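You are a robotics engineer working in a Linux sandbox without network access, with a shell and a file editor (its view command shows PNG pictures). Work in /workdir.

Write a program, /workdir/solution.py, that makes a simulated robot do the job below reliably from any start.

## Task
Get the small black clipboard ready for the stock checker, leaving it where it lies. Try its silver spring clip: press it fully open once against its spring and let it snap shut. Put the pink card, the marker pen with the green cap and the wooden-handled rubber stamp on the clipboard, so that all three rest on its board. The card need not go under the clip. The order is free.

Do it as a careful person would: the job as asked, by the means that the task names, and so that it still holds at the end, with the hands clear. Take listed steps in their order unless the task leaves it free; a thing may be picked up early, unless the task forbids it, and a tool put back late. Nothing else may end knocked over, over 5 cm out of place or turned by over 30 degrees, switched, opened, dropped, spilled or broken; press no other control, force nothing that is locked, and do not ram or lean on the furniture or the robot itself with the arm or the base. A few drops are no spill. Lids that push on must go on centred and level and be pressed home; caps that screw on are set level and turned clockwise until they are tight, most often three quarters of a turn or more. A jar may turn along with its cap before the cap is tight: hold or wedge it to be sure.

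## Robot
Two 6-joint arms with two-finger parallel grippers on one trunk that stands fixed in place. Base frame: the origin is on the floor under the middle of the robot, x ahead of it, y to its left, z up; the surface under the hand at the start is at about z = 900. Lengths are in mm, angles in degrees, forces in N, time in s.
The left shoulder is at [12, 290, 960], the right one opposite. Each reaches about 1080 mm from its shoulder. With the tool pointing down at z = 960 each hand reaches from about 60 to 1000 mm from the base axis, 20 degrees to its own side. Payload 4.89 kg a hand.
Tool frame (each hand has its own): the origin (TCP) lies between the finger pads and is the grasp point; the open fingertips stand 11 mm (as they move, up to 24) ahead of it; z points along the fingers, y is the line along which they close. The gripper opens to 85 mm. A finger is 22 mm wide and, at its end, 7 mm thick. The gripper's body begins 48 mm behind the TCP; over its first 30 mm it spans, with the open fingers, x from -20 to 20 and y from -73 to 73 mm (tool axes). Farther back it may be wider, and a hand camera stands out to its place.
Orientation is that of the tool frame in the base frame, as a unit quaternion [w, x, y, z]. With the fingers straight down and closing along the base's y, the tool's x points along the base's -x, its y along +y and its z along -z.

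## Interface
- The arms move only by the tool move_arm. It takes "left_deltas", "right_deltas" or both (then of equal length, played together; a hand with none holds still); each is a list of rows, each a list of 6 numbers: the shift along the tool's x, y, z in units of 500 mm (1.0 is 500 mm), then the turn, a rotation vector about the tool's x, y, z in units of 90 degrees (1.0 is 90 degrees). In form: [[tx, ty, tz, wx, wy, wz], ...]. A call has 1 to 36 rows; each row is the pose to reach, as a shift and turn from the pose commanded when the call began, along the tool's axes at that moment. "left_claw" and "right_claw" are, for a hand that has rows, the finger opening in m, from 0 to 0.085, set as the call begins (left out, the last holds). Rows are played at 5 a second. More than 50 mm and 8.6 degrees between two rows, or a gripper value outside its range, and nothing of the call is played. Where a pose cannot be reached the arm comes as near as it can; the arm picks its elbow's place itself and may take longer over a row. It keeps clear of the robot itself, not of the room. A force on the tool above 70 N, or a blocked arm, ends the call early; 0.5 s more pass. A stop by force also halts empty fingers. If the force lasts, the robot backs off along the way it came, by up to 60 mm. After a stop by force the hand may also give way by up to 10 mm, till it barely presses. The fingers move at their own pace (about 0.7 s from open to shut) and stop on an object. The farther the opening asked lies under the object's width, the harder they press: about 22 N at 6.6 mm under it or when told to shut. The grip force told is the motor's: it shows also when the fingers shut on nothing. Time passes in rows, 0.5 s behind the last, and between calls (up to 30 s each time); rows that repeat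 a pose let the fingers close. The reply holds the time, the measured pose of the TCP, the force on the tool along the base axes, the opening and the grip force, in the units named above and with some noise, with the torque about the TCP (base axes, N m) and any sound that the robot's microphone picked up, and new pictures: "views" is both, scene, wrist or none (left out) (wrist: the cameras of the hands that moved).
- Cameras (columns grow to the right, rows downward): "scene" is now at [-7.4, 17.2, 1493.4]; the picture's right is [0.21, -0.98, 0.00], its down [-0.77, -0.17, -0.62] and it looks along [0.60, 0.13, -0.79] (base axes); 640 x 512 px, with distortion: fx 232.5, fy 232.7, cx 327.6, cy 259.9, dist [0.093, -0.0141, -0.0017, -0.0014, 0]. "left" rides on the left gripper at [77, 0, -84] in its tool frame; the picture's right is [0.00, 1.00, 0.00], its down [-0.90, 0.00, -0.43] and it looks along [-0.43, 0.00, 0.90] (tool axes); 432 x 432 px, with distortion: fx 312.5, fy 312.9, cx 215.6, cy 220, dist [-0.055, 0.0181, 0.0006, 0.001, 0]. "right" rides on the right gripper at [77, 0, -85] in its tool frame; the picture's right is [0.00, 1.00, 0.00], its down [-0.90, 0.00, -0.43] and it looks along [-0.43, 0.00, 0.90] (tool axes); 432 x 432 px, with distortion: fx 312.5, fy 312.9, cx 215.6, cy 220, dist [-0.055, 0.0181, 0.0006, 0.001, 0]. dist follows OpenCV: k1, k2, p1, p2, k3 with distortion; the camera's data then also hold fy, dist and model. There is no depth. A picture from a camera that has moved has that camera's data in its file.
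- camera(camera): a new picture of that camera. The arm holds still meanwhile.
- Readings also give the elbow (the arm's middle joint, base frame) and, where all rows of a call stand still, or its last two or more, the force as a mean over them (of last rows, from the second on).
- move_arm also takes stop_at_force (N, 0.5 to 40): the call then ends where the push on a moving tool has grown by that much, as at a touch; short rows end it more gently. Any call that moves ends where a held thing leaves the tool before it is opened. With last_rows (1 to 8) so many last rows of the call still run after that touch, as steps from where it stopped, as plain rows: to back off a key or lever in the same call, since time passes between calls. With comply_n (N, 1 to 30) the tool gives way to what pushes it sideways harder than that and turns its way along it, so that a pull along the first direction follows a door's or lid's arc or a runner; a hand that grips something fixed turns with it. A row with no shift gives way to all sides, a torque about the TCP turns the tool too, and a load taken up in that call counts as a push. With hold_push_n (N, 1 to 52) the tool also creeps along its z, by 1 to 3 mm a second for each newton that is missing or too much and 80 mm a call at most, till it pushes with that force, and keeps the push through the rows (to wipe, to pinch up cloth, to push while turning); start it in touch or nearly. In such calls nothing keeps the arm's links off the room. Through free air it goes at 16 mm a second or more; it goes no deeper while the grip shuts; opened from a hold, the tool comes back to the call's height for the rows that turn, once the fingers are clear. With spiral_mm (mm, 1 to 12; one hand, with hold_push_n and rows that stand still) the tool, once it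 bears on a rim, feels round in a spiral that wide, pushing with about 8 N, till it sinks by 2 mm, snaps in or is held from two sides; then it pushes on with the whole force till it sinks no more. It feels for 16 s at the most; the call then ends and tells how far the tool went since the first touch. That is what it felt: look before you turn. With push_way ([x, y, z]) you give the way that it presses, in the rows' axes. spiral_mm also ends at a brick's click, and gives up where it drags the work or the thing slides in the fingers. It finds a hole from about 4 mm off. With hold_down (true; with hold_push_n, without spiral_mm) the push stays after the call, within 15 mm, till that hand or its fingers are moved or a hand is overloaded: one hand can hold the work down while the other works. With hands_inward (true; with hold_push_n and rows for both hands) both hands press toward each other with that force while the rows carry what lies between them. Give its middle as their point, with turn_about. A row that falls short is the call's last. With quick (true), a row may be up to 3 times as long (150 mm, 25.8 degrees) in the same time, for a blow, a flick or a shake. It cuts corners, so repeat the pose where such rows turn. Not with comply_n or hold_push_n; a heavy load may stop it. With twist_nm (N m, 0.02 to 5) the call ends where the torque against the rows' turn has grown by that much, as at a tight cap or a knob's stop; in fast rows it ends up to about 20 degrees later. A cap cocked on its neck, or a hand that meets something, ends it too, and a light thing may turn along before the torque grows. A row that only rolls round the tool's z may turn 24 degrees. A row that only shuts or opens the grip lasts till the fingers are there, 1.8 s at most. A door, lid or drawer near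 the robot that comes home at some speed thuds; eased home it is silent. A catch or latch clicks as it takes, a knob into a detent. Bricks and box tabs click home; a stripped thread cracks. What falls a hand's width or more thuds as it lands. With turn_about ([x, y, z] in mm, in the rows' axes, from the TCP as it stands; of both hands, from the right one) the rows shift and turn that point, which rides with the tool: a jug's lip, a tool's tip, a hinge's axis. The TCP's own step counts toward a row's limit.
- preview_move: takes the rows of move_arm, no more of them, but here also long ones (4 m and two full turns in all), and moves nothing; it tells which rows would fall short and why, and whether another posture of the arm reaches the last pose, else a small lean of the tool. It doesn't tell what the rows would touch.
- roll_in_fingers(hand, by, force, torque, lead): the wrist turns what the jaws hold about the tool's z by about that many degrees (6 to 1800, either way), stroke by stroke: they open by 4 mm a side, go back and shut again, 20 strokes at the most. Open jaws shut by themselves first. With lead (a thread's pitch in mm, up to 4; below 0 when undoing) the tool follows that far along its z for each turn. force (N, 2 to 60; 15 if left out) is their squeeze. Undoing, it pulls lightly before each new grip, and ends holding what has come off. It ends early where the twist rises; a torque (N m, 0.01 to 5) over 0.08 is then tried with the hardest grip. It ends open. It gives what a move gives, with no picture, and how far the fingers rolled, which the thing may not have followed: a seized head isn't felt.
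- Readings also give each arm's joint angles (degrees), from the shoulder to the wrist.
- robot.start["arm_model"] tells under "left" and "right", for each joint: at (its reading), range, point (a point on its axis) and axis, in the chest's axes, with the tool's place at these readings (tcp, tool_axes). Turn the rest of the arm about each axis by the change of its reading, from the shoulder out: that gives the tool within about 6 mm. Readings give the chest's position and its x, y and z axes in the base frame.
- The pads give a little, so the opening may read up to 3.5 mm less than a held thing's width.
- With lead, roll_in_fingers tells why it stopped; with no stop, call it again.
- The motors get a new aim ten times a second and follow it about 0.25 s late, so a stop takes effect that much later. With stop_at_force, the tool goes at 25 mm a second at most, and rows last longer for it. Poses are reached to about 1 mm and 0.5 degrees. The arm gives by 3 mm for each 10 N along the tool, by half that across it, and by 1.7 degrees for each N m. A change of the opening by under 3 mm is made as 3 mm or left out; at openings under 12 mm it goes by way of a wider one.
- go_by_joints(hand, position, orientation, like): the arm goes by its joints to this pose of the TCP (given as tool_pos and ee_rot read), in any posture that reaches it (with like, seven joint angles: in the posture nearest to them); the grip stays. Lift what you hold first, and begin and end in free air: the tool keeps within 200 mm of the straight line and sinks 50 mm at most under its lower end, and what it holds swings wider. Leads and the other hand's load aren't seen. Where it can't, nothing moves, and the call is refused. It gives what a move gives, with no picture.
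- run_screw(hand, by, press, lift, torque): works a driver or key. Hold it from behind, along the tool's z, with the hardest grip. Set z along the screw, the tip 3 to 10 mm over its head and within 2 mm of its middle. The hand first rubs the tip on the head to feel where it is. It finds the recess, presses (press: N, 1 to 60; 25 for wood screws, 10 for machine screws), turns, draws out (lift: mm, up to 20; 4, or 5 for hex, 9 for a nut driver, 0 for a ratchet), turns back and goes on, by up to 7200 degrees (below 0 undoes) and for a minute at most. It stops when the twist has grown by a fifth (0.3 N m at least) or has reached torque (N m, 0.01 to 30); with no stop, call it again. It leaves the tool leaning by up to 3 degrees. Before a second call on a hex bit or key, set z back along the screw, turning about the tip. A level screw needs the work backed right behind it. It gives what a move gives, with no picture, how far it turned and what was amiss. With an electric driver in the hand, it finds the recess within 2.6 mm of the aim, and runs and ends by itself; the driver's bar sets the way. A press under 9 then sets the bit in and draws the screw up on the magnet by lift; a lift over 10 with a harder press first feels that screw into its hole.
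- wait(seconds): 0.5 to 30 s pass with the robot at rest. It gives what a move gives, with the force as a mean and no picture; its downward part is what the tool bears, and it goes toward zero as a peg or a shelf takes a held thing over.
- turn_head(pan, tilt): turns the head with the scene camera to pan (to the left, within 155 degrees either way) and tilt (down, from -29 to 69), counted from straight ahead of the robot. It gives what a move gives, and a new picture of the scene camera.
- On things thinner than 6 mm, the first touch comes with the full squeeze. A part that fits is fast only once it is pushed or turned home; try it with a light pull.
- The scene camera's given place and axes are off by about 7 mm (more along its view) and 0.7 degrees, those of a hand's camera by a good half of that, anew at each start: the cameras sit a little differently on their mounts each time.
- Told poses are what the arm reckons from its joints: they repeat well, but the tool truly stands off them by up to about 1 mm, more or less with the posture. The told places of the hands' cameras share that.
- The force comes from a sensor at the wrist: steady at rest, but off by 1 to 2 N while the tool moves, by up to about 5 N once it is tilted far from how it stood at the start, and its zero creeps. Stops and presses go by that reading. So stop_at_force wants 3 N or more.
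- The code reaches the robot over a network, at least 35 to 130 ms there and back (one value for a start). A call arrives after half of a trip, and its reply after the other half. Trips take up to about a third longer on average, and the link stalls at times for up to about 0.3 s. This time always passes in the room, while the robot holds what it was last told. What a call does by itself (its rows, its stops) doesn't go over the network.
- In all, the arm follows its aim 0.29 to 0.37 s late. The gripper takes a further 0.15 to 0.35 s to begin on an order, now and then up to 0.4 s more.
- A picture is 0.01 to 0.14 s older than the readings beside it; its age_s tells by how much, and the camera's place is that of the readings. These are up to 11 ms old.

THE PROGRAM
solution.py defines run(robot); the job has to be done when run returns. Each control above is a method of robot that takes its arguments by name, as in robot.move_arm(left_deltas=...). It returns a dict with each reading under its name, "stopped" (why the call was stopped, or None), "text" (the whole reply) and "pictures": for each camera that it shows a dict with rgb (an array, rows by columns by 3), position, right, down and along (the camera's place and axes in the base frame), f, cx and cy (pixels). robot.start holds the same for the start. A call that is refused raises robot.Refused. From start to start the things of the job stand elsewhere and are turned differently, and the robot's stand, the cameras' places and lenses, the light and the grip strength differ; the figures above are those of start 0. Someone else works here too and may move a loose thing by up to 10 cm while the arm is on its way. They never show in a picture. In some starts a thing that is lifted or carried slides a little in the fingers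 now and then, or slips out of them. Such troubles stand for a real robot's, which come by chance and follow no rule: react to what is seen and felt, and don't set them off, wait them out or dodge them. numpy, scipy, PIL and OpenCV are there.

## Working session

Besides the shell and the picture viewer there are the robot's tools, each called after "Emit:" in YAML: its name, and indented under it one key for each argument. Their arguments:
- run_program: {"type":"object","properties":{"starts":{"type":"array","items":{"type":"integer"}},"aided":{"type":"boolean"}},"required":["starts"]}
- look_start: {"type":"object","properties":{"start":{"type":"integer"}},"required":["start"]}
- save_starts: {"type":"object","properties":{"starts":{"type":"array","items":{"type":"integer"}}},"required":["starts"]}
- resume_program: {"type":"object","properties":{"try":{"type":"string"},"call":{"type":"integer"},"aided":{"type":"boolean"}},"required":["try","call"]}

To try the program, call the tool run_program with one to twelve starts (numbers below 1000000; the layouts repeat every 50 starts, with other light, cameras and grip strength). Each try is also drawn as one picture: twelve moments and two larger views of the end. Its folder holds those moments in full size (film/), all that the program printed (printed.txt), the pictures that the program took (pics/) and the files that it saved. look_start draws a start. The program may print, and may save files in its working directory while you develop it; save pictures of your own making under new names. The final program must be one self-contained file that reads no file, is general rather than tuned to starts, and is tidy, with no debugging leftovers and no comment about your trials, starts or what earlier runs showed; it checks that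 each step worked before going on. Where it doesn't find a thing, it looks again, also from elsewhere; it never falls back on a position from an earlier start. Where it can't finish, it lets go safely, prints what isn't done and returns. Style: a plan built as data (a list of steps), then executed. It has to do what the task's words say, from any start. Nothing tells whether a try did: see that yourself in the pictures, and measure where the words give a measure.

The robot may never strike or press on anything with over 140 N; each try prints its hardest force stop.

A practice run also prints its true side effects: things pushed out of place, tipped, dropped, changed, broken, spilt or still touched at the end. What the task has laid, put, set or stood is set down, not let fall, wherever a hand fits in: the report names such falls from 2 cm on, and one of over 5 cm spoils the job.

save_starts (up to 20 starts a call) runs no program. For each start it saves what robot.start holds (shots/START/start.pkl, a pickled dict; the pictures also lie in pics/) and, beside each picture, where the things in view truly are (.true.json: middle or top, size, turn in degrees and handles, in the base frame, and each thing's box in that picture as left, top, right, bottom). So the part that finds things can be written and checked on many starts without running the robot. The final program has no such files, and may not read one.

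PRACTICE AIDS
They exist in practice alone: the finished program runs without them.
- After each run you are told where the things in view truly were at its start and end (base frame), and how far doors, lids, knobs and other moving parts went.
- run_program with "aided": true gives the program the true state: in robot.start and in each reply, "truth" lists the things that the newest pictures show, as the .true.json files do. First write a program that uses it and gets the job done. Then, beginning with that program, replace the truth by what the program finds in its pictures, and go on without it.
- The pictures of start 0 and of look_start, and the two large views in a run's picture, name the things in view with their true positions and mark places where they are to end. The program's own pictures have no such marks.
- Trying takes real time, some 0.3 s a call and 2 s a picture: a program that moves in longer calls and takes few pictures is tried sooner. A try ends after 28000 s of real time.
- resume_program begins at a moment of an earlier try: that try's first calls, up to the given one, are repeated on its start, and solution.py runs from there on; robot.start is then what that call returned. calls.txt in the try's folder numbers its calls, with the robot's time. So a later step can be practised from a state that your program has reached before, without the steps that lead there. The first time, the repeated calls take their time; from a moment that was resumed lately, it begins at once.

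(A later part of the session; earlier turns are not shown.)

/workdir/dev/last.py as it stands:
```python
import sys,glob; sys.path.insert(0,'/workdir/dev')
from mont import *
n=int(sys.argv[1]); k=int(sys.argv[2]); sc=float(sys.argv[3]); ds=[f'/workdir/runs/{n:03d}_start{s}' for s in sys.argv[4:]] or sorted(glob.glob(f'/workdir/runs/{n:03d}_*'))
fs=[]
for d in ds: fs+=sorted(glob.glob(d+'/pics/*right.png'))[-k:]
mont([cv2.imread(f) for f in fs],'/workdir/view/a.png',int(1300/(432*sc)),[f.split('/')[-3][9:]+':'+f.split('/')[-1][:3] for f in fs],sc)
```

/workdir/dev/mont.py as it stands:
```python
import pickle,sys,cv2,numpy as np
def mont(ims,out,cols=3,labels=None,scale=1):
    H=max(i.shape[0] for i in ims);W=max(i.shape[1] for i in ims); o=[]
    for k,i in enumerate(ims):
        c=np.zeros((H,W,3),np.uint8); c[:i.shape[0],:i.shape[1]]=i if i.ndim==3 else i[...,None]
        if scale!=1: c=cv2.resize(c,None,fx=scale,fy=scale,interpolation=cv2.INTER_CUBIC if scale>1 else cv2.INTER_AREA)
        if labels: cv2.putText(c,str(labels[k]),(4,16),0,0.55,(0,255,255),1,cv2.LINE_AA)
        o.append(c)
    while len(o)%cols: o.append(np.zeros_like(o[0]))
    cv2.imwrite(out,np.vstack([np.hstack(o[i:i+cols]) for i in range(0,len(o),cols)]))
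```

Emit:
run_program:
  starts: [1,3,4,6,8,10,12,14,55,74]
  aided: true

```text
start 1: the program ran to its end; ended at 436 s after 219 calls; force stops 0; side effects: none; picture: runs/021_start1/film.png
truly, at the start (base frame, mm): small clipboard clip middle [909.0, -241.0, 920.0], turned to -0.0 degrees (shut 0.0, open 25.0); index card middle [615.0, -147.0, 901.0], turned -64.0 degrees; small clipboard middle [835.0, -225.0, 909.0], turned -102.0 degrees; marker pen middle [680.0, 277.0, 908.0], turned 0.0 degrees; rubber stamp middle [715.0, 445.0, 939.0], turned 138.0 degrees; sachet middle [614.0, 136.0, 908.0]; marker cap middle [680.0, 222.0, 910.0], turned 0.0 degrees; white label roll middle [793.0, -369.0, 958.0], turned -90.0 degrees; sachet middle [644.0, 26.0, 908.0]; white label roll middle [757.0, -453.0, 958.0], turned -90.0 degrees; low open carton middle [780.0, -412.0, 952.0], turned -107.0 degrees; label roll middle [815.0, -105.0, 929.0], turned -70.0 degrees; label roll middle [738.0, 60.0, 937.0], turned -80.0 degrees; label roll middle [828.0, 5.0, 929.0], turned -20.0 degrees; handwritten note middle [605.0, -615.0, 900.0], its own corners [[569.0, -541.0, 901.0], [542.0, -668.0, 900.0], [640.0, -689.0, 900.0], [667.0, -562.0, 900.0]], 100% lying open
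truly, at the end (base frame, mm): small clipboard clip middle [908.0, -241.0, 920.0], turned to -0.0 degrees (shut 0.0, open 25.0); index card middle [775.0, -232.0, 913.0], turned -12.0 degrees; small clipboard middle [834.0, -225.0, 909.0], turned -102.0 degrees; marker pen middle [819.0, -188.0, 920.0], turned -102.0 degrees; rubber stamp middle [858.0, -250.0, 951.0], turned 78.0 degrees; handwritten note middle [605.0, -615.0, 900.0], its own corners [[569.0, -541.0, 901.0], [542.0, -668.0, 900.0], [640.0, -689.0, 900.0], [667.0, -562.0, 900.0]], 100% lying open; marker cap middle [552.0, 750.0, 910.0], turned -90.0 degrees; white label roll middle [757.0, -453.0, 958.0], turned -90.0 degrees; marker pen middle [607.0, 750.0, 908.0], turned -90.0 degrees; low open carton middle [780.0, -412.0, 952.0], turned -107.0 degrees
truly, parts that move: small clipboard clip turns from 0 (shut) to 25 (open) degrees: -0 at the start, -0 to 25 on the way, -0 at the end; tape gun pressure roller turns from 0 (shut) to 360 (open) degrees: -0 at the start, -0 to -0 on the way, -0 at the end; tape gun tape roll turns from 0 (shut) to 360 (open) degrees: 0.1 at the start, 0.1 to 0.1 on the way, 0.1 at the end
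The clipboard is ready.

start 3: the program ran to its end; ended at 485 s after 241 calls; force stops 0; side effects: none; picture: runs/021_start3/film.png
truly, at the start (base frame, mm): small clipboard clip middle [909.0, -241.0, 920.0], turned to -0.0 degrees (shut 0.0, open 25.0); index card middle [605.0, -189.0, 901.0], turned -128.0 degrees; small clipboard middle [835.0, -225.0, 909.0], turned -102.0 degrees; marker pen middle [680.0, 277.0, 908.0], turned 0.0 degrees; rubber stamp middle [832.0, 186.0, 939.0], turned 21.0 degrees; sachet middle [614.0, 136.0, 908.0]; marker cap middle [680.0, 222.0, 910.0], turned 0.0 degrees; sachet middle [644.0, 26.0, 908.0]; label roll middle [738.0, 60.0, 937.0], turned -80.0 degrees; white label roll middle [757.0, -453.0, 958.0], turned -90.0 degrees; white label roll middle [793.0, -369.0, 958.0], turned -90.0 degrees; low open carton middle [780.0, -412.0, 952.0], turned -107.0 degrees; handwritten note middle [605.0, -615.0, 900.0], its own corners [[570.0, -541.0, 901.0], [543.0, -668.0, 900.0], [640.0, -689.0, 900.0], [667.0, -562.0, 900.0]], 100% lying open; label roll middle [828.0, 5.0, 929.0], turned -20.0 degrees
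truly, at the end (base frame, mm): small clipboard clip middle [908.0, -240.0, 920.0], turned to -0.0 degrees (shut 0.0, open 25.0); index card middle [775.0, -230.0, 913.0], turned 168.0 degrees; small clipboard middle [834.0, -225.0, 909.0], turned -102.0 degrees; marker pen middle [819.0, -188.0, 920.0], turned -102.0 degrees; rubber stamp middle [857.0, -251.0, 951.0], turned 78.0 degrees; handwritten note middle [605.0, -615.0, 900.0], its own corners [[570.0, -541.0, 901.0], [543.0, -668.0, 900.0], [640.0, -689.0, 900.0], [667.0, -562.0, 900.0]], 100% lying open; marker cap middle [552.0, 750.0, 910.0], turned -90.0 degrees; white label roll middle [757.0, -453.0, 958.0], turned -90.0 degrees; marker pen middle [607.0, 750.0, 908.0], turned -90.0 degrees; low open carton middle [780.0, -412.0, 952.0], turned -107.0 degrees
truly, parts that move: small clipboard clip turns from 0 (shut) to 25 (open) degrees: -0 at the start, -0 to 25 on the way, -0 at the end; tape gun pressure roller turns from 0 (shut) to 360 (open) degrees: -0 at the start, -0 to -0 on the way, -0 at the end
bring the stamp over: it slipped out of the fingers
The clipboard is ready.

start 4: the program ran to its end; ended at 423 s after 214 calls; force stops 0; side effects: none; picture: runs/021_start4/film.png
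truly, at the start (base frame, mm): small clipboard clip middle [859.0, -241.0, 920.0], turned to -0.0 degrees (shut 0.0, open 25.0); index card middle [506.0, -235.0, 901.0], turned -76.0 degrees; small clipboard middle [785.0, -225.0, 909.0], turned -102.0 degrees; marker pen middle [630.0, 277.0, 908.0], turned 0.0 degrees; rubber stamp middle [802.0, 394.0, 939.0], turned -100.0 degrees; white label roll middle [743.0, -369.0, 958.0], turned -90.0 degrees; white label roll middle [707.0, -453.0, 958.0], turned -90.0 degrees; sachet middle [564.0, 136.0, 908.0]; low open carton middle [730.0, -412.0, 952.0], turned -107.0 degrees; marker cap middle [630.0, 222.0, 910.0], turned 0.0 degrees; sachet middle [594.0, 26.0, 908.0]; label roll middle [688.0, 60.0, 937.0], turned -80.0 degrees; label roll middle [765.0, -105.0, 929.0], turned -70.0 degrees; handwritten note middle [555.0, -615.0, 900.0], its own corners [[519.0, -541.0, 901.0], [492.0, -668.0, 900.0], [590.0, -689.0, 900.0], [617.0, -562.0, 900.0]], 100% lying open
truly, at the end (base frame, mm): small clipboard clip middle [857.0, -241.0, 920.0], turned to -0.0 degrees (shut 0.0, open 25.0); index card middle [724.0, -232.0, 913.0], turned -12.0 degrees; small clipboard middle [783.0, -225.0, 909.0], turned -102.0 degrees; marker pen middle [769.0, -190.0, 920.0], turned -102.0 degrees; rubber stamp middle [806.0, -251.0, 951.0], turned -102.0 degrees; handwritten note middle [555.0, -615.0, 900.0], its own corners [[519.0, -541.0, 901.0], [492.0, -668.0, 900.0], [590.0, -689.0, 900.0], [617.0, -562.0, 900.0]], 100% lying open; white label roll middle [707.0, -453.0, 958.0], turned -90.0 degrees; marker cap middle [502.0, 750.0, 910.0], turned -90.0 degrees; marker pen middle [557.0, 750.0, 908.0], turned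 -90.0 degrees; low open carton middle [730.0, -412.0, 952.0], turned -107.0 degrees; white label roll middle [743.0, -369.0, 958.0], turned -90.0 degrees
truly, parts that move: small clipboard clip turns from 0 (shut) to 25 (open) degrees: -0 at the start, -0 to 25 on the way, -0 at the end; tape gun pressure roller turns from 0 (shut) to 360 (open) degrees: -0 at the start, -0 to -0 on the way, -0 at the end
The clipboard is ready.

start 6: the program ran to its end; ended at 416 s after 211 calls; force stops 0; side effects: none; picture: runs/021_start6/film.png
truly, at the start (base frame, mm): small clipboard clip middle [859.0, -191.0, 920.0], turned to -0.0 degrees (shut 0.0, open 25.0); index card middle [516.0, -329.0, 901.0], turned -179.0 degrees; small clipboard middle [785.0, -175.0, 909.0], turned -102.0 degrees; marker pen middle [630.0, 327.0, 908.0], turned 0.0 degrees; rubber stamp middle [956.0, 371.0, 939.0], turned 127.0 degrees; sachet middle [564.0, 186.0, 908.0]; white label roll middle [743.0, -319.0, 958.0], turned -90.0 degrees; marker cap middle [630.0, 272.0, 910.0], turned 0.0 degrees; white label roll middle [707.0, -403.0, 958.0], turned -90.0 degrees; low open carton middle [730.0, -362.0, 952.0], turned -107.0 degrees; label roll middle [688.0, 110.0, 937.0], turned -80.0 degrees; sachet middle [594.0, 76.0, 908.0]; label roll middle [765.0, -55.0, 929.0], turned -70.0 degrees; label roll middle [778.0, 55.0, 929.0], turned -20.0 degrees; handwritten note middle [555.0, -565.0, 900.0], its own corners [[520.0, -491.0, 901.0], [492.0, -618.0, 900.0], [590.0, -639.0, 900.0], [617.0, -512.0, 900.0]], 100% lying open
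truly, at the end (base frame, mm): small clipboard clip middle [857.0, -190.0, 920.0], turned to -0.0 degrees (shut 0.0, open 25.0); index card middle [726.0, -180.0, 913.0], turned 168.0 degrees; small clipboard middle [783.0, -175.0, 909.0], turned -102.0 degrees; marker pen middle [769.0, -139.0, 920.0], turned -102.0 degrees; rubber stamp middle [807.0, -200.0, 951.0], turned 78.0 degrees; handwritten note middle [555.0, -565.0, 900.0], its own corners [[520.0, -491.0, 901.0], [492.0, -618.0, 900.0], [590.0, -639.0, 900.0], [617.0, -512.0, 900.0]], 100% lying open; white label roll middle [707.0, -403.0, 958.0], turned -90.0 degrees; marker cap middle [502.0, 800.0, 910.0], turned -90.0 degrees; low open carton middle [730.0, -362.0, 952.0], turned -107.0 degrees; sachet middle [564.0, 186.0, 908.0]; white label roll middle [743.0, -319.0, 958.0], turned -90.0 degrees; marker pen middle [557.0, 800.0, 908.0], turned -90.0 degrees
truly, parts that move: small clipboard clip turns from 0 (shut) to 25 (open) degrees: -0 at the start, -0 to 25 on the way, -0 at the end; tape gun pressure roller turns from 0 (shut) to 360 (open) degrees: -0 at the start, -0 to -0 on the way, -0 at the end
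The clipboard is ready.

start 8: the program ran to its end; ended at 458 s after 225 calls; force stops 0; side effects: none; picture: runs/021_start8/film.png
truly, at the start (base frame, mm): small clipboard clip middle [909.0, -241.0, 920.0], turned to -0.0 degrees (shut 0.0, open 25.0); index card middle [585.0, -140.0, 901.0], turned -167.0 degrees; small clipboard middle [835.0, -225.0, 909.0], turned -102.0 degrees; marker pen middle [680.0, 277.0, 908.0], turned 0.0 degrees; rubber stamp middle [766.0, 323.0, 939.0], turned 82.0 degrees; marker cap middle [680.0, 222.0, 910.0], turned 0.0 degrees; sachet middle [614.0, 136.0, 908.0]; label roll middle [738.0, 60.0, 937.0], turned -80.0 degrees; sachet middle [644.0, 26.0, 908.0]; white label roll middle [757.0, -453.0, 958.0], turned -90.0 degrees; white label roll middle [793.0, -369.0, 958.0], turned -90.0 degrees; low open carton middle [780.0, -412.0, 952.0], turned -107.0 degrees; label roll middle [828.0, 5.0, 929.0], turned -20.0 degrees; handwritten note middle [605.0, -615.0, 900.0], its own corners [[569.0, -541.0, 901.0], [542.0, -668.0, 900.0], [640.0, -689.0, 900.0], [667.0, -562.0, 900.0]], 100% lying open
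truly, at the end (base frame, mm): small clipboard clip middle [908.0, -241.0, 920.0], turned to -0.0 degrees (shut 0.0, open 25.0); index card middle [777.0, -231.0, 913.0], turned 168.0 degrees; small clipboard middle [834.0, -225.0, 909.0], turned -102.0 degrees; marker pen middle [820.0, -189.0, 920.0], turned -102.0 degrees; rubber stamp middle [858.0, -249.0, 951.0], turned 77.0 degrees; handwritten note middle [605.0, -615.0, 900.0], its own corners [[569.0, -541.0, 901.0], [542.0, -668.0, 900.0], [640.0, -689.0, 900.0], [667.0, -562.0, 900.0]], 100% lying open; marker cap middle [552.0, 750.0, 910.0], turned -90.0 degrees; white label roll middle [757.0, -453.0, 958.0], turned -90.0 degrees; marker pen middle [607.0, 750.0, 908.0], turned -90.0 degrees; low open carton middle [780.0, -412.0, 952.0], turned -107.0 degrees
truly, parts that move: small clipboard clip turns from 0 (shut) to 25 (open) degrees: -0 at the start, -0 to 25 on the way, -0 at the end; tape gun pressure roller turns from 0 (shut) to 360 (open) degrees: -0 at the start, -0 to -0 on the way, -0 at the end
The clipboard is ready.

start 10: the program ran to its end; ended at 440 s after 213 calls; force stops 0; side effects: none; picture: runs/021_start10/film.png
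truly, at the start (base frame, mm): small clipboard clip middle [809.0, -241.0, 920.0], turned to -0.0 degrees (shut 0.0, open 25.0); index card middle [455.0, -348.0, 901.0], turned 73.0 degrees; small clipboard middle [735.0, -225.0, 909.0], turned -102.0 degrees; marker pen middle [580.0, 277.0, 908.0], turned 0.0 degrees; rubber stamp middle [776.0, 435.0, 939.0], turned 104.0 degrees; sachet middle [514.0, 136.0, 908.0]; marker cap middle [580.0, 222.0, 910.0], turned 0.0 degrees; label roll middle [638.0, 60.0, 937.0], turned -80.0 degrees; sachet middle [544.0, 26.0, 908.0]; white label roll middle [693.0, -369.0, 958.0], turned -90.0 degrees; white label roll middle [657.0, -453.0, 958.0], turned -90.0 degrees; low open carton middle [680.0, -412.0, 952.0], turned -107.0 degrees; label roll middle [715.0, -105.0, 929.0], turned -70.0 degrees; label roll middle [728.0, 5.0, 929.0], turned -20.0 degrees; wad of clear bags middle [840.0, 3.0, 963.0]
truly, at the end (base frame, mm): small clipboard clip middle [808.0, -241.0, 920.0], turned to -0.0 degrees (shut 0.0, open 25.0); index card middle [675.0, -230.0, 913.0], turned -12.0 degrees; small clipboard middle [734.0, -225.0, 909.0], turned -102.0 degrees; marker pen middle [721.0, -187.0, 920.0], turned -102.0 degrees; rubber stamp middle [758.0, -251.0, 951.0], turned 78.0 degrees; handwritten note middle [505.0, -615.0, 900.0], its own corners [[469.0, -541.0, 901.0], [442.0, -668.0, 900.0], [540.0, -689.0, 900.0], [567.0, -562.0, 900.0]], 100% lying open; white label roll middle [657.0, -453.0, 958.0], turned -90.0 degrees; low open carton middle [680.0, -412.0, 952.0], turned -107.0 degrees; marker cap middle [452.0, 750.0, 910.0], turned -90.0 degrees; white label roll middle [693.0, -369.0, 958.0], turned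 -90.0 degrees; marker pen middle [507.0, 750.0, 908.0], turned -90.0 degrees; sachet middle [514.0, 136.0, 908.0]
truly, parts that move: small clipboard clip turns from 0 (shut) to 25 (open) degrees: -0 at the start, -0 to 25 on the way, -0 at the end; tape gun pressure roller turns from 0 (shut) to 360 (open) degrees: -0 at the start, -0 to -0 on the way, -0 at the end; tape gun tape roll turns from 0 (shut) to 360 (open) degrees: 0.1 at the start, 0.1 to 0.1 on the way, 0.1 at the end
The clipboard is ready.

start 12: the program ran to its end; ended at 468 s after 247 calls; force stops 0; side effects: none; picture: runs/021_start12/film.png
truly, at the start (base frame, mm): small clipboard clip middle [809.0, -191.0, 920.0], turned to -0.0 degrees (shut 0.0, open 25.0); index card middle [501.0, -141.0, 901.0], turned -83.0 degrees; small clipboard middle [735.0, -175.0, 909.0], turned -102.0 degrees; marker pen middle [580.0, 327.0, 908.0], turned 0.0 degrees; rubber stamp middle [793.0, 333.0, 939.0], turned 165.0 degrees; white label roll middle [693.0, -319.0, 958.0], turned -90.0 degrees; white label roll middle [657.0, -403.0, 958.0], turned -90.0 degrees; low open carton middle [680.0, -362.0, 952.0], turned -107.0 degrees; marker cap middle [580.0, 272.0, 910.0], turned 0.0 degrees; sachet middle [514.0, 186.0, 908.0]; label roll middle [638.0, 110.0, 937.0], turned -80.0 degrees; label roll middle [715.0, -55.0, 929.0], turned -70.0 degrees; sachet middle [544.0, 76.0, 908.0]; handwritten note middle [505.0, -565.0, 900.0], its own corners [[470.0, -491.0, 901.0], [442.0, -618.0, 900.0], [540.0, -639.0, 900.0], [567.0, -512.0, 900.0]], 100% lying open; label roll middle [728.0, 55.0, 929.0], turned -20.0 degrees; small open carton middle [965.0, -265.0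, 950.0], turned -99.0 degrees
truly, at the end (base frame, mm): small clipboard clip middle [808.0, -191.0, 920.0], turned to -0.0 degrees (shut 0.0, open 25.0); index card middle [675.0, -182.0, 913.0], turned -12.0 degrees; small clipboard middle [734.0, -175.0, 909.0], turned -102.0 degrees; marker pen middle [719.0, -140.0, 920.0], turned -102.0 degrees; rubber stamp middle [758.0, -199.0, 951.0], turned 78.0 degrees; handwritten note middle [505.0, -565.0, 900.0], its own corners [[470.0, -491.0, 901.0], [442.0, -618.0, 900.0], [540.0, -639.0, 900.0], [567.0, -512.0, 900.0]], 100% lying open; white label roll middle [657.0, -403.0, 958.0], turned -90.0 degrees; low open carton middle [680.0, -362.0, 952.0], turned -107.0 degrees; white label roll middle [693.0, -319.0, 958.0], turned -90.0 degrees; sachet middle [514.0, 186.0, 908.0]; marker pen middle [507.0, 800.0, 908.0], turned -90.0 degrees
truly, parts that move: small clipboard clip turns from 0 (shut) to 25 (open) degrees: -0 at the start, -0 to 25 on the way, -0 at the end; tape gun pressure roller turns from 0 (shut) to 360 (open) degrees: -0 at the start, -0 to -0 on the way, -0 at the end
lay the card on the board: the card is no longer where it was
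The clipboard is ready.

start 14: the program ran to its end; ended at 447 s after 213 calls; force stops 0; side effects: none; picture: runs/021_start14/film.png
truly, at the start (base frame, mm): small clipboard clip middle [859.0, -191.0, 920.0], turned to -0.0 degrees (shut 0.0, open 25.0); index card middle [505.0, -285.0, 901.0], turned -119.0 degrees; small clipboard middle [785.0, -175.0, 909.0], turned -102.0 degrees; marker pen middle [630.0, 327.0, 908.0], turned 0.0 degrees; rubber stamp middle [768.0, 352.0, 939.0], turned 152.0 degrees; marker cap middle [630.0, 272.0, 910.0], turned 0.0 degrees; sachet middle [564.0, 186.0, 908.0]; white label roll middle [743.0, -319.0, 958.0], turned -90.0 degrees; label roll middle [688.0, 110.0, 937.0], turned -80.0 degrees; white label roll middle [707.0, -403.0, 958.0], turned -90.0 degrees; low open carton middle [730.0, -362.0, 952.0], turned -107.0 degrees; sachet middle [594.0, 76.0, 908.0]; label roll middle [778.0, 55.0, 929.0], turned -20.0 degrees; label roll middle [765.0, -55.0, 929.0], turned -70.0 degrees; handwritten note middle [555.0, -565.0, 900.0], its own corners [[520.0, -491.0, 901.0], [492.0, -618.0, 900.0], [590.0, -639.0, 900.0], [617.0, -512.0, 900.0]], 100% lying open; wad of clear bags middle [890.0, 53.0, 963.0]
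truly, at the end (base frame, mm): small clipboard clip middle [858.0, -191.0, 920.0], turned to -0.0 degrees (shut 0.0, open 25.0); index card middle [725.0, -180.0, 913.0], turned 168.0 degrees; small clipboard middle [784.0, -175.0, 909.0], turned -102.0 degrees; marker pen middle [770.0, -136.0, 920.0], turned -102.0 degrees; rubber stamp middle [807.0, -200.0, 951.0], turned 78.0 degrees; handwritten note middle [555.0, -565.0, 900.0], its own corners [[520.0, -491.0, 901.0], [492.0, -618.0, 900.0], [590.0, -639.0, 900.0], [617.0, -512.0, 900.0]], 100% lying open; white label roll middle [707.0, -403.0, 958.0], turned -90.0 degrees; low open carton middle [730.0, -362.0, 952.0], turned -107.0 degrees; sachet middle [564.0, 186.0, 908.0]; white label roll middle [743.0, -319.0, 958.0], turned -90.0 degrees; marker pen middle [557.0, 800.0, 908.0], turned -90.0 degrees
truly, parts that move: small clipboard clip turns from 0 (shut) to 25 (open) degrees: -0 at the start, -0 to 25 on the way, -0 at the end; tape gun pressure roller turns from 0 (shut) to 360 (open) degrees: -0 at the start, -0 to -0 on the way, -0 at the end
The clipboard is ready.

start 55: the program ran to its end; ended at 446 s after 227 calls; force stops 0; side effects: none; picture: runs/021_start55/film.png
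truly, at the start (base frame, mm): small clipboard clip middle [909.0, -191.0, 920.0], turned to -0.0 degrees (shut 0.0, open 25.0); index card middle [642.0, -119.0, 901.0], turned 113.0 degrees; small clipboard middle [835.0, -175.0, 909.0], turned -102.0 degrees; marker pen middle [680.0, 327.0, 908.0], turned 0.0 degrees; rubber stamp middle [739.0, 452.0, 939.0], turned -4.0 degrees; marker cap middle [680.0, 272.0, 910.0], turned 0.0 degrees; sachet middle [614.0, 186.0, 908.0]; label roll middle [738.0, 110.0, 937.0], turned -80.0 degrees; sachet middle [644.0, 76.0, 908.0]; white label roll middle [793.0, -319.0, 958.0], turned -90.0 degrees; white label roll middle [757.0, -403.0, 958.0], turned -90.0 degrees; low open carton middle [780.0, -362.0, 952.0], turned -107.0 degrees; label roll middle [828.0, 55.0, 929.0], turned -20.0 degrees; label roll middle [815.0, -55.0, 929.0], turned -70.0 degrees; handwritten note middle [605.0, -565.0, 900.0], its own corners [[570.0, -491.0, 901.0], [542.0, -618.0, 900.0], [640.0, -639.0, 900.0], [667.0, -512.0, 900.0]], 100% lying open; wad of clear bags middle [940.0, 53.0, 963.0]
truly, at the end (base frame, mm): small clipboard clip middle [907.0, -191.0, 920.0], turned to -0.0 degrees (shut 0.0, open 25.0); index card middle [772.0, -184.0, 913.0], turned 163.0 degrees; small clipboard middle [833.0, -175.0, 909.0], turned -102.0 degrees; marker pen middle [819.0, -136.0, 920.0], turned -102.0 degrees; rubber stamp middle [857.0, -198.0, 951.0], turned -102.0 degrees; handwritten note middle [605.0, -565.0, 900.0], its own corners [[570.0, -491.0, 901.0], [542.0, -618.0, 900.0], [640.0, -639.0, 900.0], [667.0, -512.0, 900.0]], 100% lying open; white label roll middle [757.0, -403.0, 958.0], turned -90.0 degrees;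 marker cap middle [552.0, 800.0, 910.0], turned -90.0 degrees; sachet middle [614.0, 186.0, 908.0]
truly, parts that move: small clipboard clip turns from 0 (shut) to 25 (open) degrees: -0 at the start, -0 to 25 on the way, -0 at the end; tape gun pressure roller turns from 0 (shut) to 360 (open) degrees: -0 at the start, -0 to -0 on the way, -0 at the end
put the marker on the board: it slipped out of the fingers
The clipboard is ready.

start 74: the program ran to its end; ended at 476 s after 227 calls; force stops 0; side effects: none; picture: runs/021_start74/film.png
truly, at the start (base frame, mm): small clipboard clip middle [909.0, -241.0, 920.0], turned to -0.0 degrees (shut 0.0, open 25.0); index card middle [632.0, -160.0, 901.0], turned 84.0 degrees; small clipboard middle [835.0, -225.0, 909.0], turned -102.0 degrees; marker pen middle [680.0, 277.0, 908.0], turned 0.0 degrees; rubber stamp middle [1017.0, 356.0, 939.0], turned 180.0 degrees; sachet middle [614.0, 136.0, 908.0]; marker cap middle [680.0, 222.0, 910.0], turned 0.0 degrees; sachet middle [644.0, 26.0, 908.0]; label roll middle [738.0, 60.0, 937.0], turned -80.0 degrees; white label roll middle [793.0, -369.0, 958.0], turned -90.0 degrees; label roll middle [815.0, -105.0, 929.0], turned -70.0 degrees; white label roll middle [757.0, -453.0, 958.0], turned -90.0 degrees; low open carton middle [780.0, -412.0, 952.0], turned -107.0 degrees; label roll middle [828.0, 5.0, 929.0], turned -20.0 degrees
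truly, at the end (base frame, mm): small clipboard clip middle [908.0, -241.0, 920.0], turned to -0.0 degrees (shut 0.0, open 25.0); index card middle [776.0, -233.0, 913.0], turned -13.0 degrees; small clipboard middle [834.0, -225.0, 909.0], turned -102.0 degrees; marker pen middle [820.0, -190.0, 920.0], turned -102.0 degrees; rubber stamp middle [859.0, -248.0, 951.0], turned 77.0 degrees; handwritten note middle [605.0, -615.0, 900.0], its own corners [[569.0, -541.0, 901.0], [542.0, -668.0, 900.0], [640.0, -689.0, 900.0], [667.0, -562.0, 900.0]], 100% lying open; marker cap middle [552.0, 750.0, 910.0], turned -90.0 degrees; white label roll middle [757.0, -453.0, 958.0], turned -90.0 degrees; marker pen middle [607.0, 750.0, 908.0], turned -90.0 degrees; low open carton middle [780.0, -412.0, 952.0], turned -107.0 degrees
truly, parts that move: small clipboard clip turns from 0 (shut) to 25 (open) degrees: -0 at the start, -0 to 25 on the way, -0 at the end; tape gun pressure roller turns from 0 (shut) to 360 (open) degrees: -0 at the start, -0 to -0 on the way, -0 at the end; tape gun tape roll turns from 0 (shut) to 360 (open) degrees: 0.1 at the start, 0.1 to 0.1 on the way, 0.1 at the end
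The clipboard is ready.
```

```bash
cd /workdir; sed -n '/put the marker/,$p' runs/021_start55/log.txt | cut -c1-170; echo; sed -n '/bring the stamp/,/put the marker/p' runs/021_start3/log.txt | cut -c1-170; grep -h '   !' runs/021_*/log.txt | sed 's/^ *! [0-9]* [0-9.]* //' | cut -c1-120 | sort | uniq -c
```

```text
139 269.3 put the marker on the board
   144 measure marker (679.4,320.2,900.0,90.8) [0.88, 0.84] err(-0.6,0.5,0.0,0.8)
   clutter 0 0.0
   clutter 20 0.0
   clutter -20 0.0
   clutter 45 0.0
   clutter -45 0.0
   free [591.1 -96.6 900. ] [591.1 -96.6 900. ]
   lane aside 0
   149 confirm marker d [0.8 1.3] -0.2 0.86 err(0.2,1.8,0.0,0.5)
   151 confirm marker d [-0.5  1.2] -0.2 0.73 err(-0.3,3.0,0.0,0.2)
     152 grip 0 [680.5 321.7 926.9] 16.8 31.5
   ! 153 297.1 [] stopped in row 6 (left hand): the held thing left the tool; the commanded pose is now the measured one
## put the marker on the board: it slipped out of the fingers
   159 measure marker (672.9,320.0,900.0,90.8) [0.92, 0.86] err(-0.9,0.3,3.0,1.8)
   clutter 0 0.0
   clutter 20 0.0
   clutter -20 0.0
   clutter 45 0.0
   clutter -45 0.0
   free [591.1 -96.6 900. ] [591.1 -96.6 900. ]
   lane aside 0
   164 confirm marker d [0.2 1.8] -0.5 0.86 err(-0.7,2.0,3.0,1.3)
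   166 confirm marker d [-0.1  1.7] -0.2 0.75 err(-0.8,3.8,3.0,1.0)
     167 grip 0 [673.8 321.8 927.6] 16.8 32.4
     171 grip 28 [591.2 -96.8 927.2] 27.9 0.0
   178 measure marker (591.1,-95.2,900.0,-45.0) [0.94, 0.91] err(0.2,-1.4,3.0,0.7)
   clutter 40 0.01
   182 measure clipboard (832.0,-175.2,900.0,-12.2) [0.98, 0.98] err(-1.0,-0.2,0.0,-0.2)
   185 confirm marker d [0.  0.4] 0.0 0.92 err(0.2,-1.0,3.0,0.7)
   187 confirm marker d [ 0.2 -0.2] 0.0 0.89 err(0.4,-1.2,3.0,0.7)
     188 grip 0 [ 619.6 -123.2  927. ] 16.8 31.8
     192 grip 28 [ 852.1 -145.9  938.3] 27.9 0.1
   198 measure marker (813.1,-134.4,912.0,-12.8) [0.88, 0.78] err(1.2,-0.1,3.0,1.0)
198 392.5 put the stamp on the board
   202 measure stamp (594.2,-251.3,900.0,-59.8) [0.92, 0.81] err(0.2,0.7,0.0,-0.8)
   206 measure clipboard (831.9,-175.8,900.0,-12.0) [0.98, 0.97] err(-1.1,-0.8,0.0,0.0)
   209 confirm stamp d [-0.3 -0.5] 0.0 0.89 err(-0.1,0.2,0.0,-0.8)
   211 confirm stamp d [-0.1  0.2] 0.5 0.79 err(-0.2,0.4,0.0,-0.2)
     212 grip 0 [ 594.2 -251.6  963.6] 31.2 31.7
     216 grip 43 [ 856.6 -198.8  975.9] 43.2 0.1
   222 measure stamp (857.3,-198.5,912.0,76.8) [0.84, 0.74] err(0.3,-0.5,0.0,-1.2)
222 437.4 check the board
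   226 measure clipboard (832.3,-175.5,900.0,-12.0) [0.83, 0.93] err(-0.7,-0.5,0.0,0.0)
   226 measure card (771.5,-183.5,912.0,-16.5) [0.97, 0.95] err(-0.5,0.5,0.0,0.5)
   226 measure marker (813.2,-134.1,912.0,-12.8) [0.87, 0.79] err(1.3,0.2,3.0,1.0)
   226 measure stamp (857.8,-199.1,912.0,75.8) [0.81, 0.69] err(0.8,-1.1,0.0,-2.2)
## The clipboard is ready.
end 227 446.3 cpu 9

111 222.8 bring the stamp over
   117 measure stamp (832.2,186.6,900.0,21.2) [0.94, 0.92] err(0.2,0.6,0.0,0.2)
   free [ 592.5 -297.2  900. ] [ 592.5 -297.2  900. ]
   lane aside 0
   124 confirm stamp d [-0.1  0.2] 0.8 0.94 err(0.1,0.8,0.0,1.0)
   126 confirm stamp d [0.1 0.5] -0.5 0.9 err(0.2,1.3,0.0,0.5)
     127 grip 0 [831.5 186.3 963.9] 31.1 28.9
   ! 129 258.5 [] stopped in row 9 (left hand): the held thing left the tool; the commanded pose is now the measured one
## bring the stamp over: it slipped out of the fingers
   137 measure fallen stamp None [0.52, 0.44] 
   141 measure fallen stamp None [0.53, 0.44] 
   147 measure stamp (721.7,187.3,900.0,41.8) [0.78, 0.79] err(0.7,0.3,0.0,0.8)
   free [ 592.5 -297.2  900. ] [ 592.5 -297.2  900. ]
   lane aside 0
   154 confirm stamp d [-0.2 -0.2] -1.0 0.83 err(0.5,0.1,0.0,-0.2)
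   156 confirm stamp d [-0.7  0.8] 1.2 0.83 err(-0.2,0.9,0.0,1.0)
     157 grip 0 [721.2 186.5 964.3] 30.8 28.7
     161 grip 43 [ 592.4 -297.1  964.7] 43.1 0.0
   168 measure stamp (593.6,-297.4,900.0,8.5) [0.75, 0.81] err(0.6,-0.4,0.0,-0.5)
168 330.3 put the marker on the board
     10 ['heard: thud'] 
      1 [] stopped in row 2 (right hand): the held thing left the tool; the commanded pose is now the measured one
      2 [] stopped in row 3 (right hand): the held thing left the tool; the commanded pose is now the measured one
      6 [] stopped in row 4 (right hand): the held thing left the tool; the commanded pose is now the measured one
      1 [] stopped in row 6 (left hand): the held thing left the tool; the commanded pose is now the measured one
      1 [] stopped in row 9 (left hand): the held thing left the tool; the commanded pose is now the measured one
```

View /workdir/runs/021_start55/film.png

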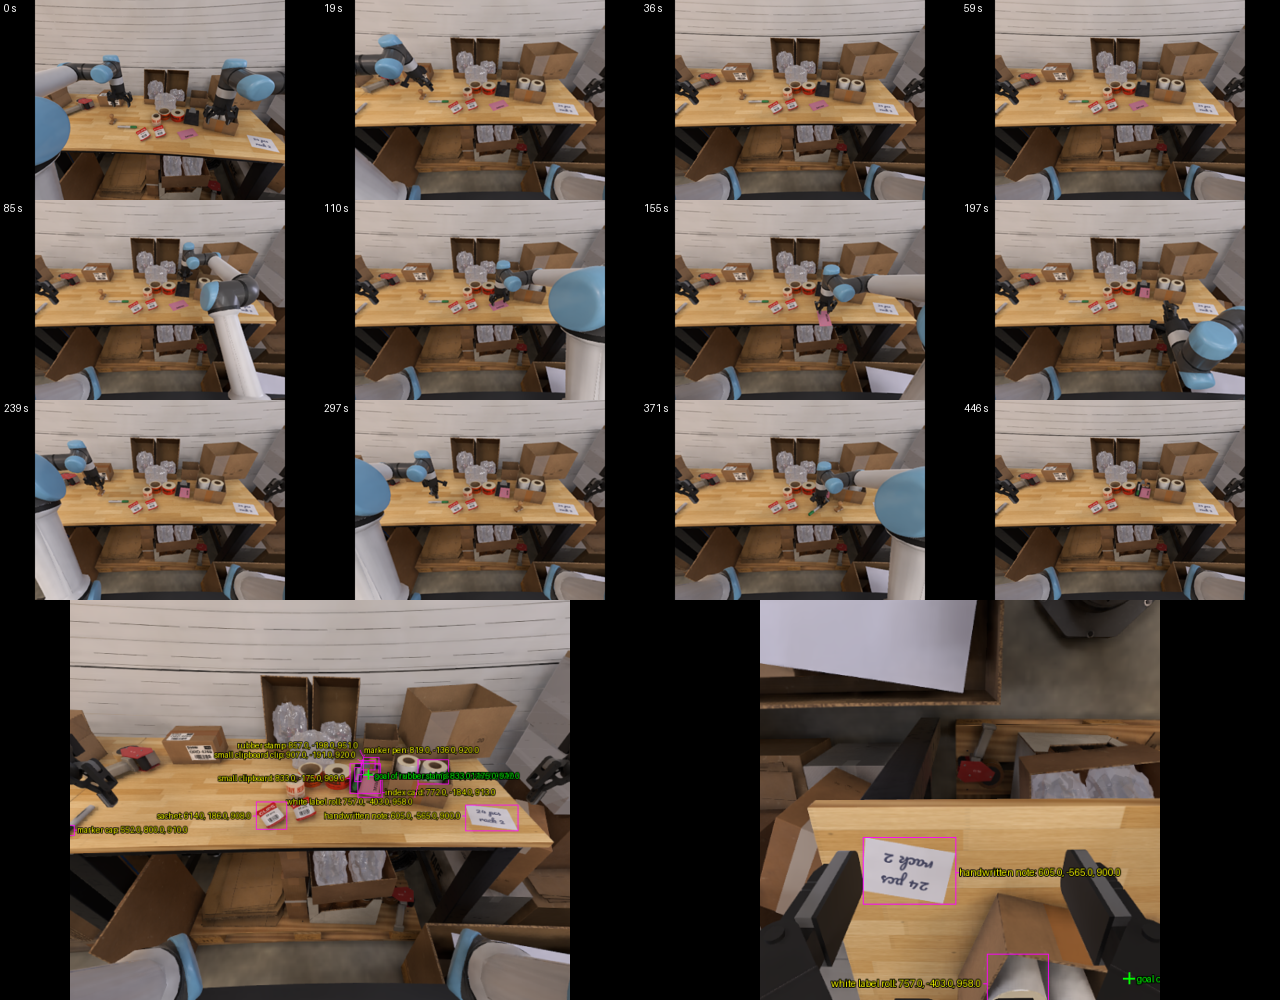

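```bash
cd /workdir && python3 dev/last.py 21 1 0.75; sed -n '/try the clip/,/bring the stamp/p' runs/021_start1/log.txt | cut -c1-170;  for s in 3 4 6 8 10 12 14 55 74; do echo == $s; sed -n '/lay the card/,/bring the stamp/p' runs/021_start$s/log.txt | grep -E 'measure card|   !|grip' | cut -c1-110; done
```

```text
43 66.7 try the clip
   47 measure clipboard (835.3,-224.7,900.0,-12.2) [0.99, 0.98] err(0.3,0.3,0.0,-0.2)
     press 16 [ 932.5 -245.3  948.6] [2.5, -0.1, 15.5]
     press 3 [ 932.7 -245.2  947.3] [2.0, 0.0, 18.0]
   ! 53 85.2 ['heard: thud'] 
     press 3 [ 932.7 -245.4  946. ] [1.4, 0.1, 20.0]
     press 3 [ 932.6 -245.4  945.9] [0.8, -0.1, 24.8]
55 88.0 lay the card on the board
   60 measure clipboard (834.6,-225.0,900.0,-12.2) [0.99, 0.98] err(0.6,0.0,0.0,-0.2)
   64 measure card (615.6,-146.2,900.0,-64.2) [0.98, 0.97] err(0.6,0.8,0.0,-0.2)
   free [ 574.2 -141.4  900. ] [ 574.2 -141.4  900. ]
   69 confirm card d [-0.  -0.6] 0.0 0.99 err(0.6,0.2,0.0,-0.2)
     press 7 [ 615.4 -146.1  912.6] [-2.2, -0.1, 14.0]
   81 measure card (581.4,-138.9,900.0,-1.0) [0.98, 0.98] err(0.4,1.1,0.0,0.0)
   84 confirm card d [-0.8 -0.2] 0.2 1.0 err(-0.3,0.9,0.0,0.2)
     press 7 [ 604.  -138.7  923.6] [-1.8, -0.2, 14.6]
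   ! 89 158.0 [] stopped in row 4 (right hand): the held thing left the tool; the commanded pose is now the measured one
   95 measure card (520.6,-146.0,900.0,3.8) [0.99, 0.98] err(-0.4,1.0,0.0,-0.2)
     100 grip 0 [ 457.1 -150.2  901.6] 2.3 29.8
     104 grip 18 [ 723.1 -219.2  961.3] 18.2 0.1
   112 measure card (776.1,-230.8,912.0,-12.0) [0.96, 0.95] err(1.1,1.2,0.0,0.0)
112 213.2 bring the stamp over
== 3
   64 measure card (605.0,-189.8,900.0,52.0) [0.98, 0.97] err(-0.0,-0.8,0.0,0.0)
   80 measure card (579.5,-138.8,900.0,5.5) [0.99, 0.98] err(0.5,-0.8,0.0,0.5)
   ! 88 166.0 [] stopped in row 4 (right hand): the held thing left the tool; the commanded pose is now the me
   94 measure card (521.7,-146.2,900.0,5.0) [0.99, 0.98] err(-0.3,-1.2,0.0,0.0)
     99 grip 0 [ 459.  -151.3  901.2] 2.5 23.2
     103 grip 18 [ 721.9 -219.6  961.9] 17.9 0.0
   111 measure card (775.1,-230.6,912.0,-11.8) [0.97, 0.96] err(0.1,-0.6,0.0,0.2)
== 4
   64 measure card (506.1,-234.5,900.0,-76.2) [0.99, 0.98] err(0.1,0.5,0.0,-0.2)
   82 measure card (532.7,-140.2,900.0,-0.5) [0.99, 0.98] err(-0.3,0.8,0.0,0.5)
   ! 90 162.8 [] stopped in row 4 (right hand): the held thing left the tool; the commanded pose is now the me
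   96 measure card (475.2,-144.1,900.0,2.5) [0.99, 0.98] err(-0.8,-0.1,0.0,-0.5)
     101 grip 0 [ 411.8 -146.   901.2] 2.3 17.5
     105 grip 18 [ 671.2 -219.7  961. ] 17.9 0.1
   113 measure card (725.0,-231.4,912.0,-12.0) [0.98, 0.97] err(1.0,0.6,0.0,0.0)
== 6
   64 measure card (515.5,-330.2,900.0,1.2) [0.98, 0.98] err(-0.5,-1.2,0.0,0.2)
   80 measure card (522.2,-139.8,900.0,3.5) [0.98, 0.97] err(-0.8,-0.8,0.0,0.5)
   93 measure card (467.1,-143.1,900.0,4.0) [0.99, 0.98] err(-0.9,-1.1,0.0,0.0)
     98 grip 0 [ 403.5 -147.9  901.6] 2.3 30.7
     102 grip 18 [ 671.3 -170.6  961.5] 17.9 0.0
   110 measure card (725.9,-180.8,912.0,-11.8) [0.99, 0.98] err(-0.1,-0.8,0.0,0.2)
== 8
   64 measure card (584.2,-140.4,900.0,12.8) [0.99, 0.98] err(-0.8,-0.4,0.0,-0.2)
   81 measure card (595.9,-202.5,900.0,11.0) [0.99, 0.98] err(-1.1,-0.5,0.0,0.0)
   94 measure card (576.4,-142.6,900.0,4.0) [0.99, 0.98] err(-0.6,-0.6,0.0,0.0)
   107 measure card (518.7,-143.1,900.0,4.0) [0.99, 0.98] err(-1.3,-0.1,0.0,0.0)
     112 grip 0 [ 455.7 -147.6  901.7] 2.4 35.2
     116 grip 18 [ 721.8 -220.5  961.2] 18.0 0.1
   124 measure card (776.6,-231.3,912.0,-12.0) [0.95, 0.94] err(-0.4,-0.3,0.0,0.0)
== 10
   63 measure card (456.6,-347.6,900.0,72.8) [0.99, 0.98] err(1.6,0.4,0.0,-0.2)
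   81 measure card (469.9,-136.5,900.0,11.0) [1.0, 0.99] err(1.9,0.5,0.0,0.0)
   ! 89 169.8 [] stopped in row 4 (right hand): the held thing left the tool; the commanded pose is now the me
   95 measure card (420.8,-143.3,900.0,5.0) [0.99, 0.99] err(0.8,0.7,0.0,0.0)
     100 grip 0 [ 357.9 -149.   902. ] 2.5 15.6
     104 grip 18 [ 624.  -219.6  961.4] 18.0 0.1
   112 measure card (677.0,-230.0,912.0,-12.0) [0.96, 0.93] err(2.0,-0.0,0.0,0.0)
== 12
   80 measure card (501.1,-141.7,900.0,-83.2) [0.99, 0.98] err(0.1,-0.7,0.0,-0.2)
   97 measure card (478.3,-74.3,900.0,-82.8) [0.99, 0.98] err(0.3,-0.3,0.0,0.2)
   115 measure card (478.3,-138.4,900.0,-0.5) [0.99, 0.98] err(0.3,-0.4,0.0,0.5)
   ! 123 204.1 [] stopped in row 4 (right hand): the held thing left the tool; the commanded pose is now the m
   129 measure card (424.2,-142.1,900.0,3.0) [0.99, 0.99] err(-0.8,-0.1,0.0,0.0)
     134 grip 0 [ 361.2 -145.6  901.5] 2.3 21.1
     138 grip 18 [ 622.  -170.3  961.8] 17.9 0.1
   146 measure card (675.8,-182.0,912.0,-11.8) [0.98, 0.97] err(0.8,-0.0,0.0,0.2)
== 14
   64 measure card (504.6,-285.2,900.0,60.8) [0.98, 0.98] err(-0.4,-0.2,0.0,-0.2)
   81 measure card (523.7,-139.1,900.0,4.8) [0.99, 0.98] err(-0.3,-0.1,0.0,-0.2)
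   ! 89 171.3 [] stopped in row 4 (right hand): the held thing left the tool; the commanded pose is now the me
   95 measure card (471.4,-144.1,900.0,4.0) [0.99, 0.99] err(-0.6,-0.1,0.0,0.0)
     100 grip 0 [ 408.4 -149.3  901.4] 2.4 15.3
     104 grip 18 [ 671.9 -170.3  961.5] 17.9 0.0
   112 measure card (725.1,-179.8,912.0,-12.0) [0.97, 0.95] err(0.1,0.2,0.0,0.0)
== 55
   64 measure card (641.4,-119.3,900.0,-67.0) [0.99, 0.97] err(-0.6,-0.3,0.0,0.0)
   ! 74 123.2 [] stopped in row 3 (right hand): the held thing left the tool; the commanded pose is now the me
   81 measure card (582.7,-130.8,900.0,-7.8) [0.99, 0.98] err(-0.3,0.2,0.0,0.2)
   94 measure card (518.1,-141.1,900.0,2.8) [0.99, 0.98] err(-0.9,-0.1,0.0,-0.2)
     99 grip 0 [ 454.5 -144.   901.5] 2.3 25.8
     103 grip 18 [ 720.8 -169.6  961.5] 17.9 0.1
   111 measure card (774.7,-180.5,912.0,-12.2) [0.97, 0.96] err(-0.3,0.5,0.0,-0.2)
== 74
   64 measure card (632.1,-159.4,900.0,84.2) [0.99, 0.97] err(0.1,0.6,0.0,0.2)
   ! 74 126.6 [] stopped in row 3 (right hand): the held thing left the tool; the commanded pose is now the me
   81 measure card (586.5,-146.8,900.0,21.8) [0.99, 0.98] err(-0.5,1.2,0.0,-0.2)
   ! 89 168.0 [] stopped in row 2 (right hand): the held thing left the tool; the commanded pose is now the me
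   96 measure card (578.4,-141.1,900.0,5.0) [0.99, 0.98] err(0.4,0.9,0.0,0.0)
   109 measure card (524.1,-145.5,900.0,4.2) [0.99, 0.99] err(-0.9,0.5,0.0,-0.8)
     114 grip 0 [ 460.8 -150.2  901.7] 2.5 32.1
     118 grip 18 [ 722.9 -219.   961.4] 17.9 0.1
   126 measure card (777.4,-230.2,912.0,-12.2) [0.97, 0.94] err(0.4,1.8,0.0,0.8)
```

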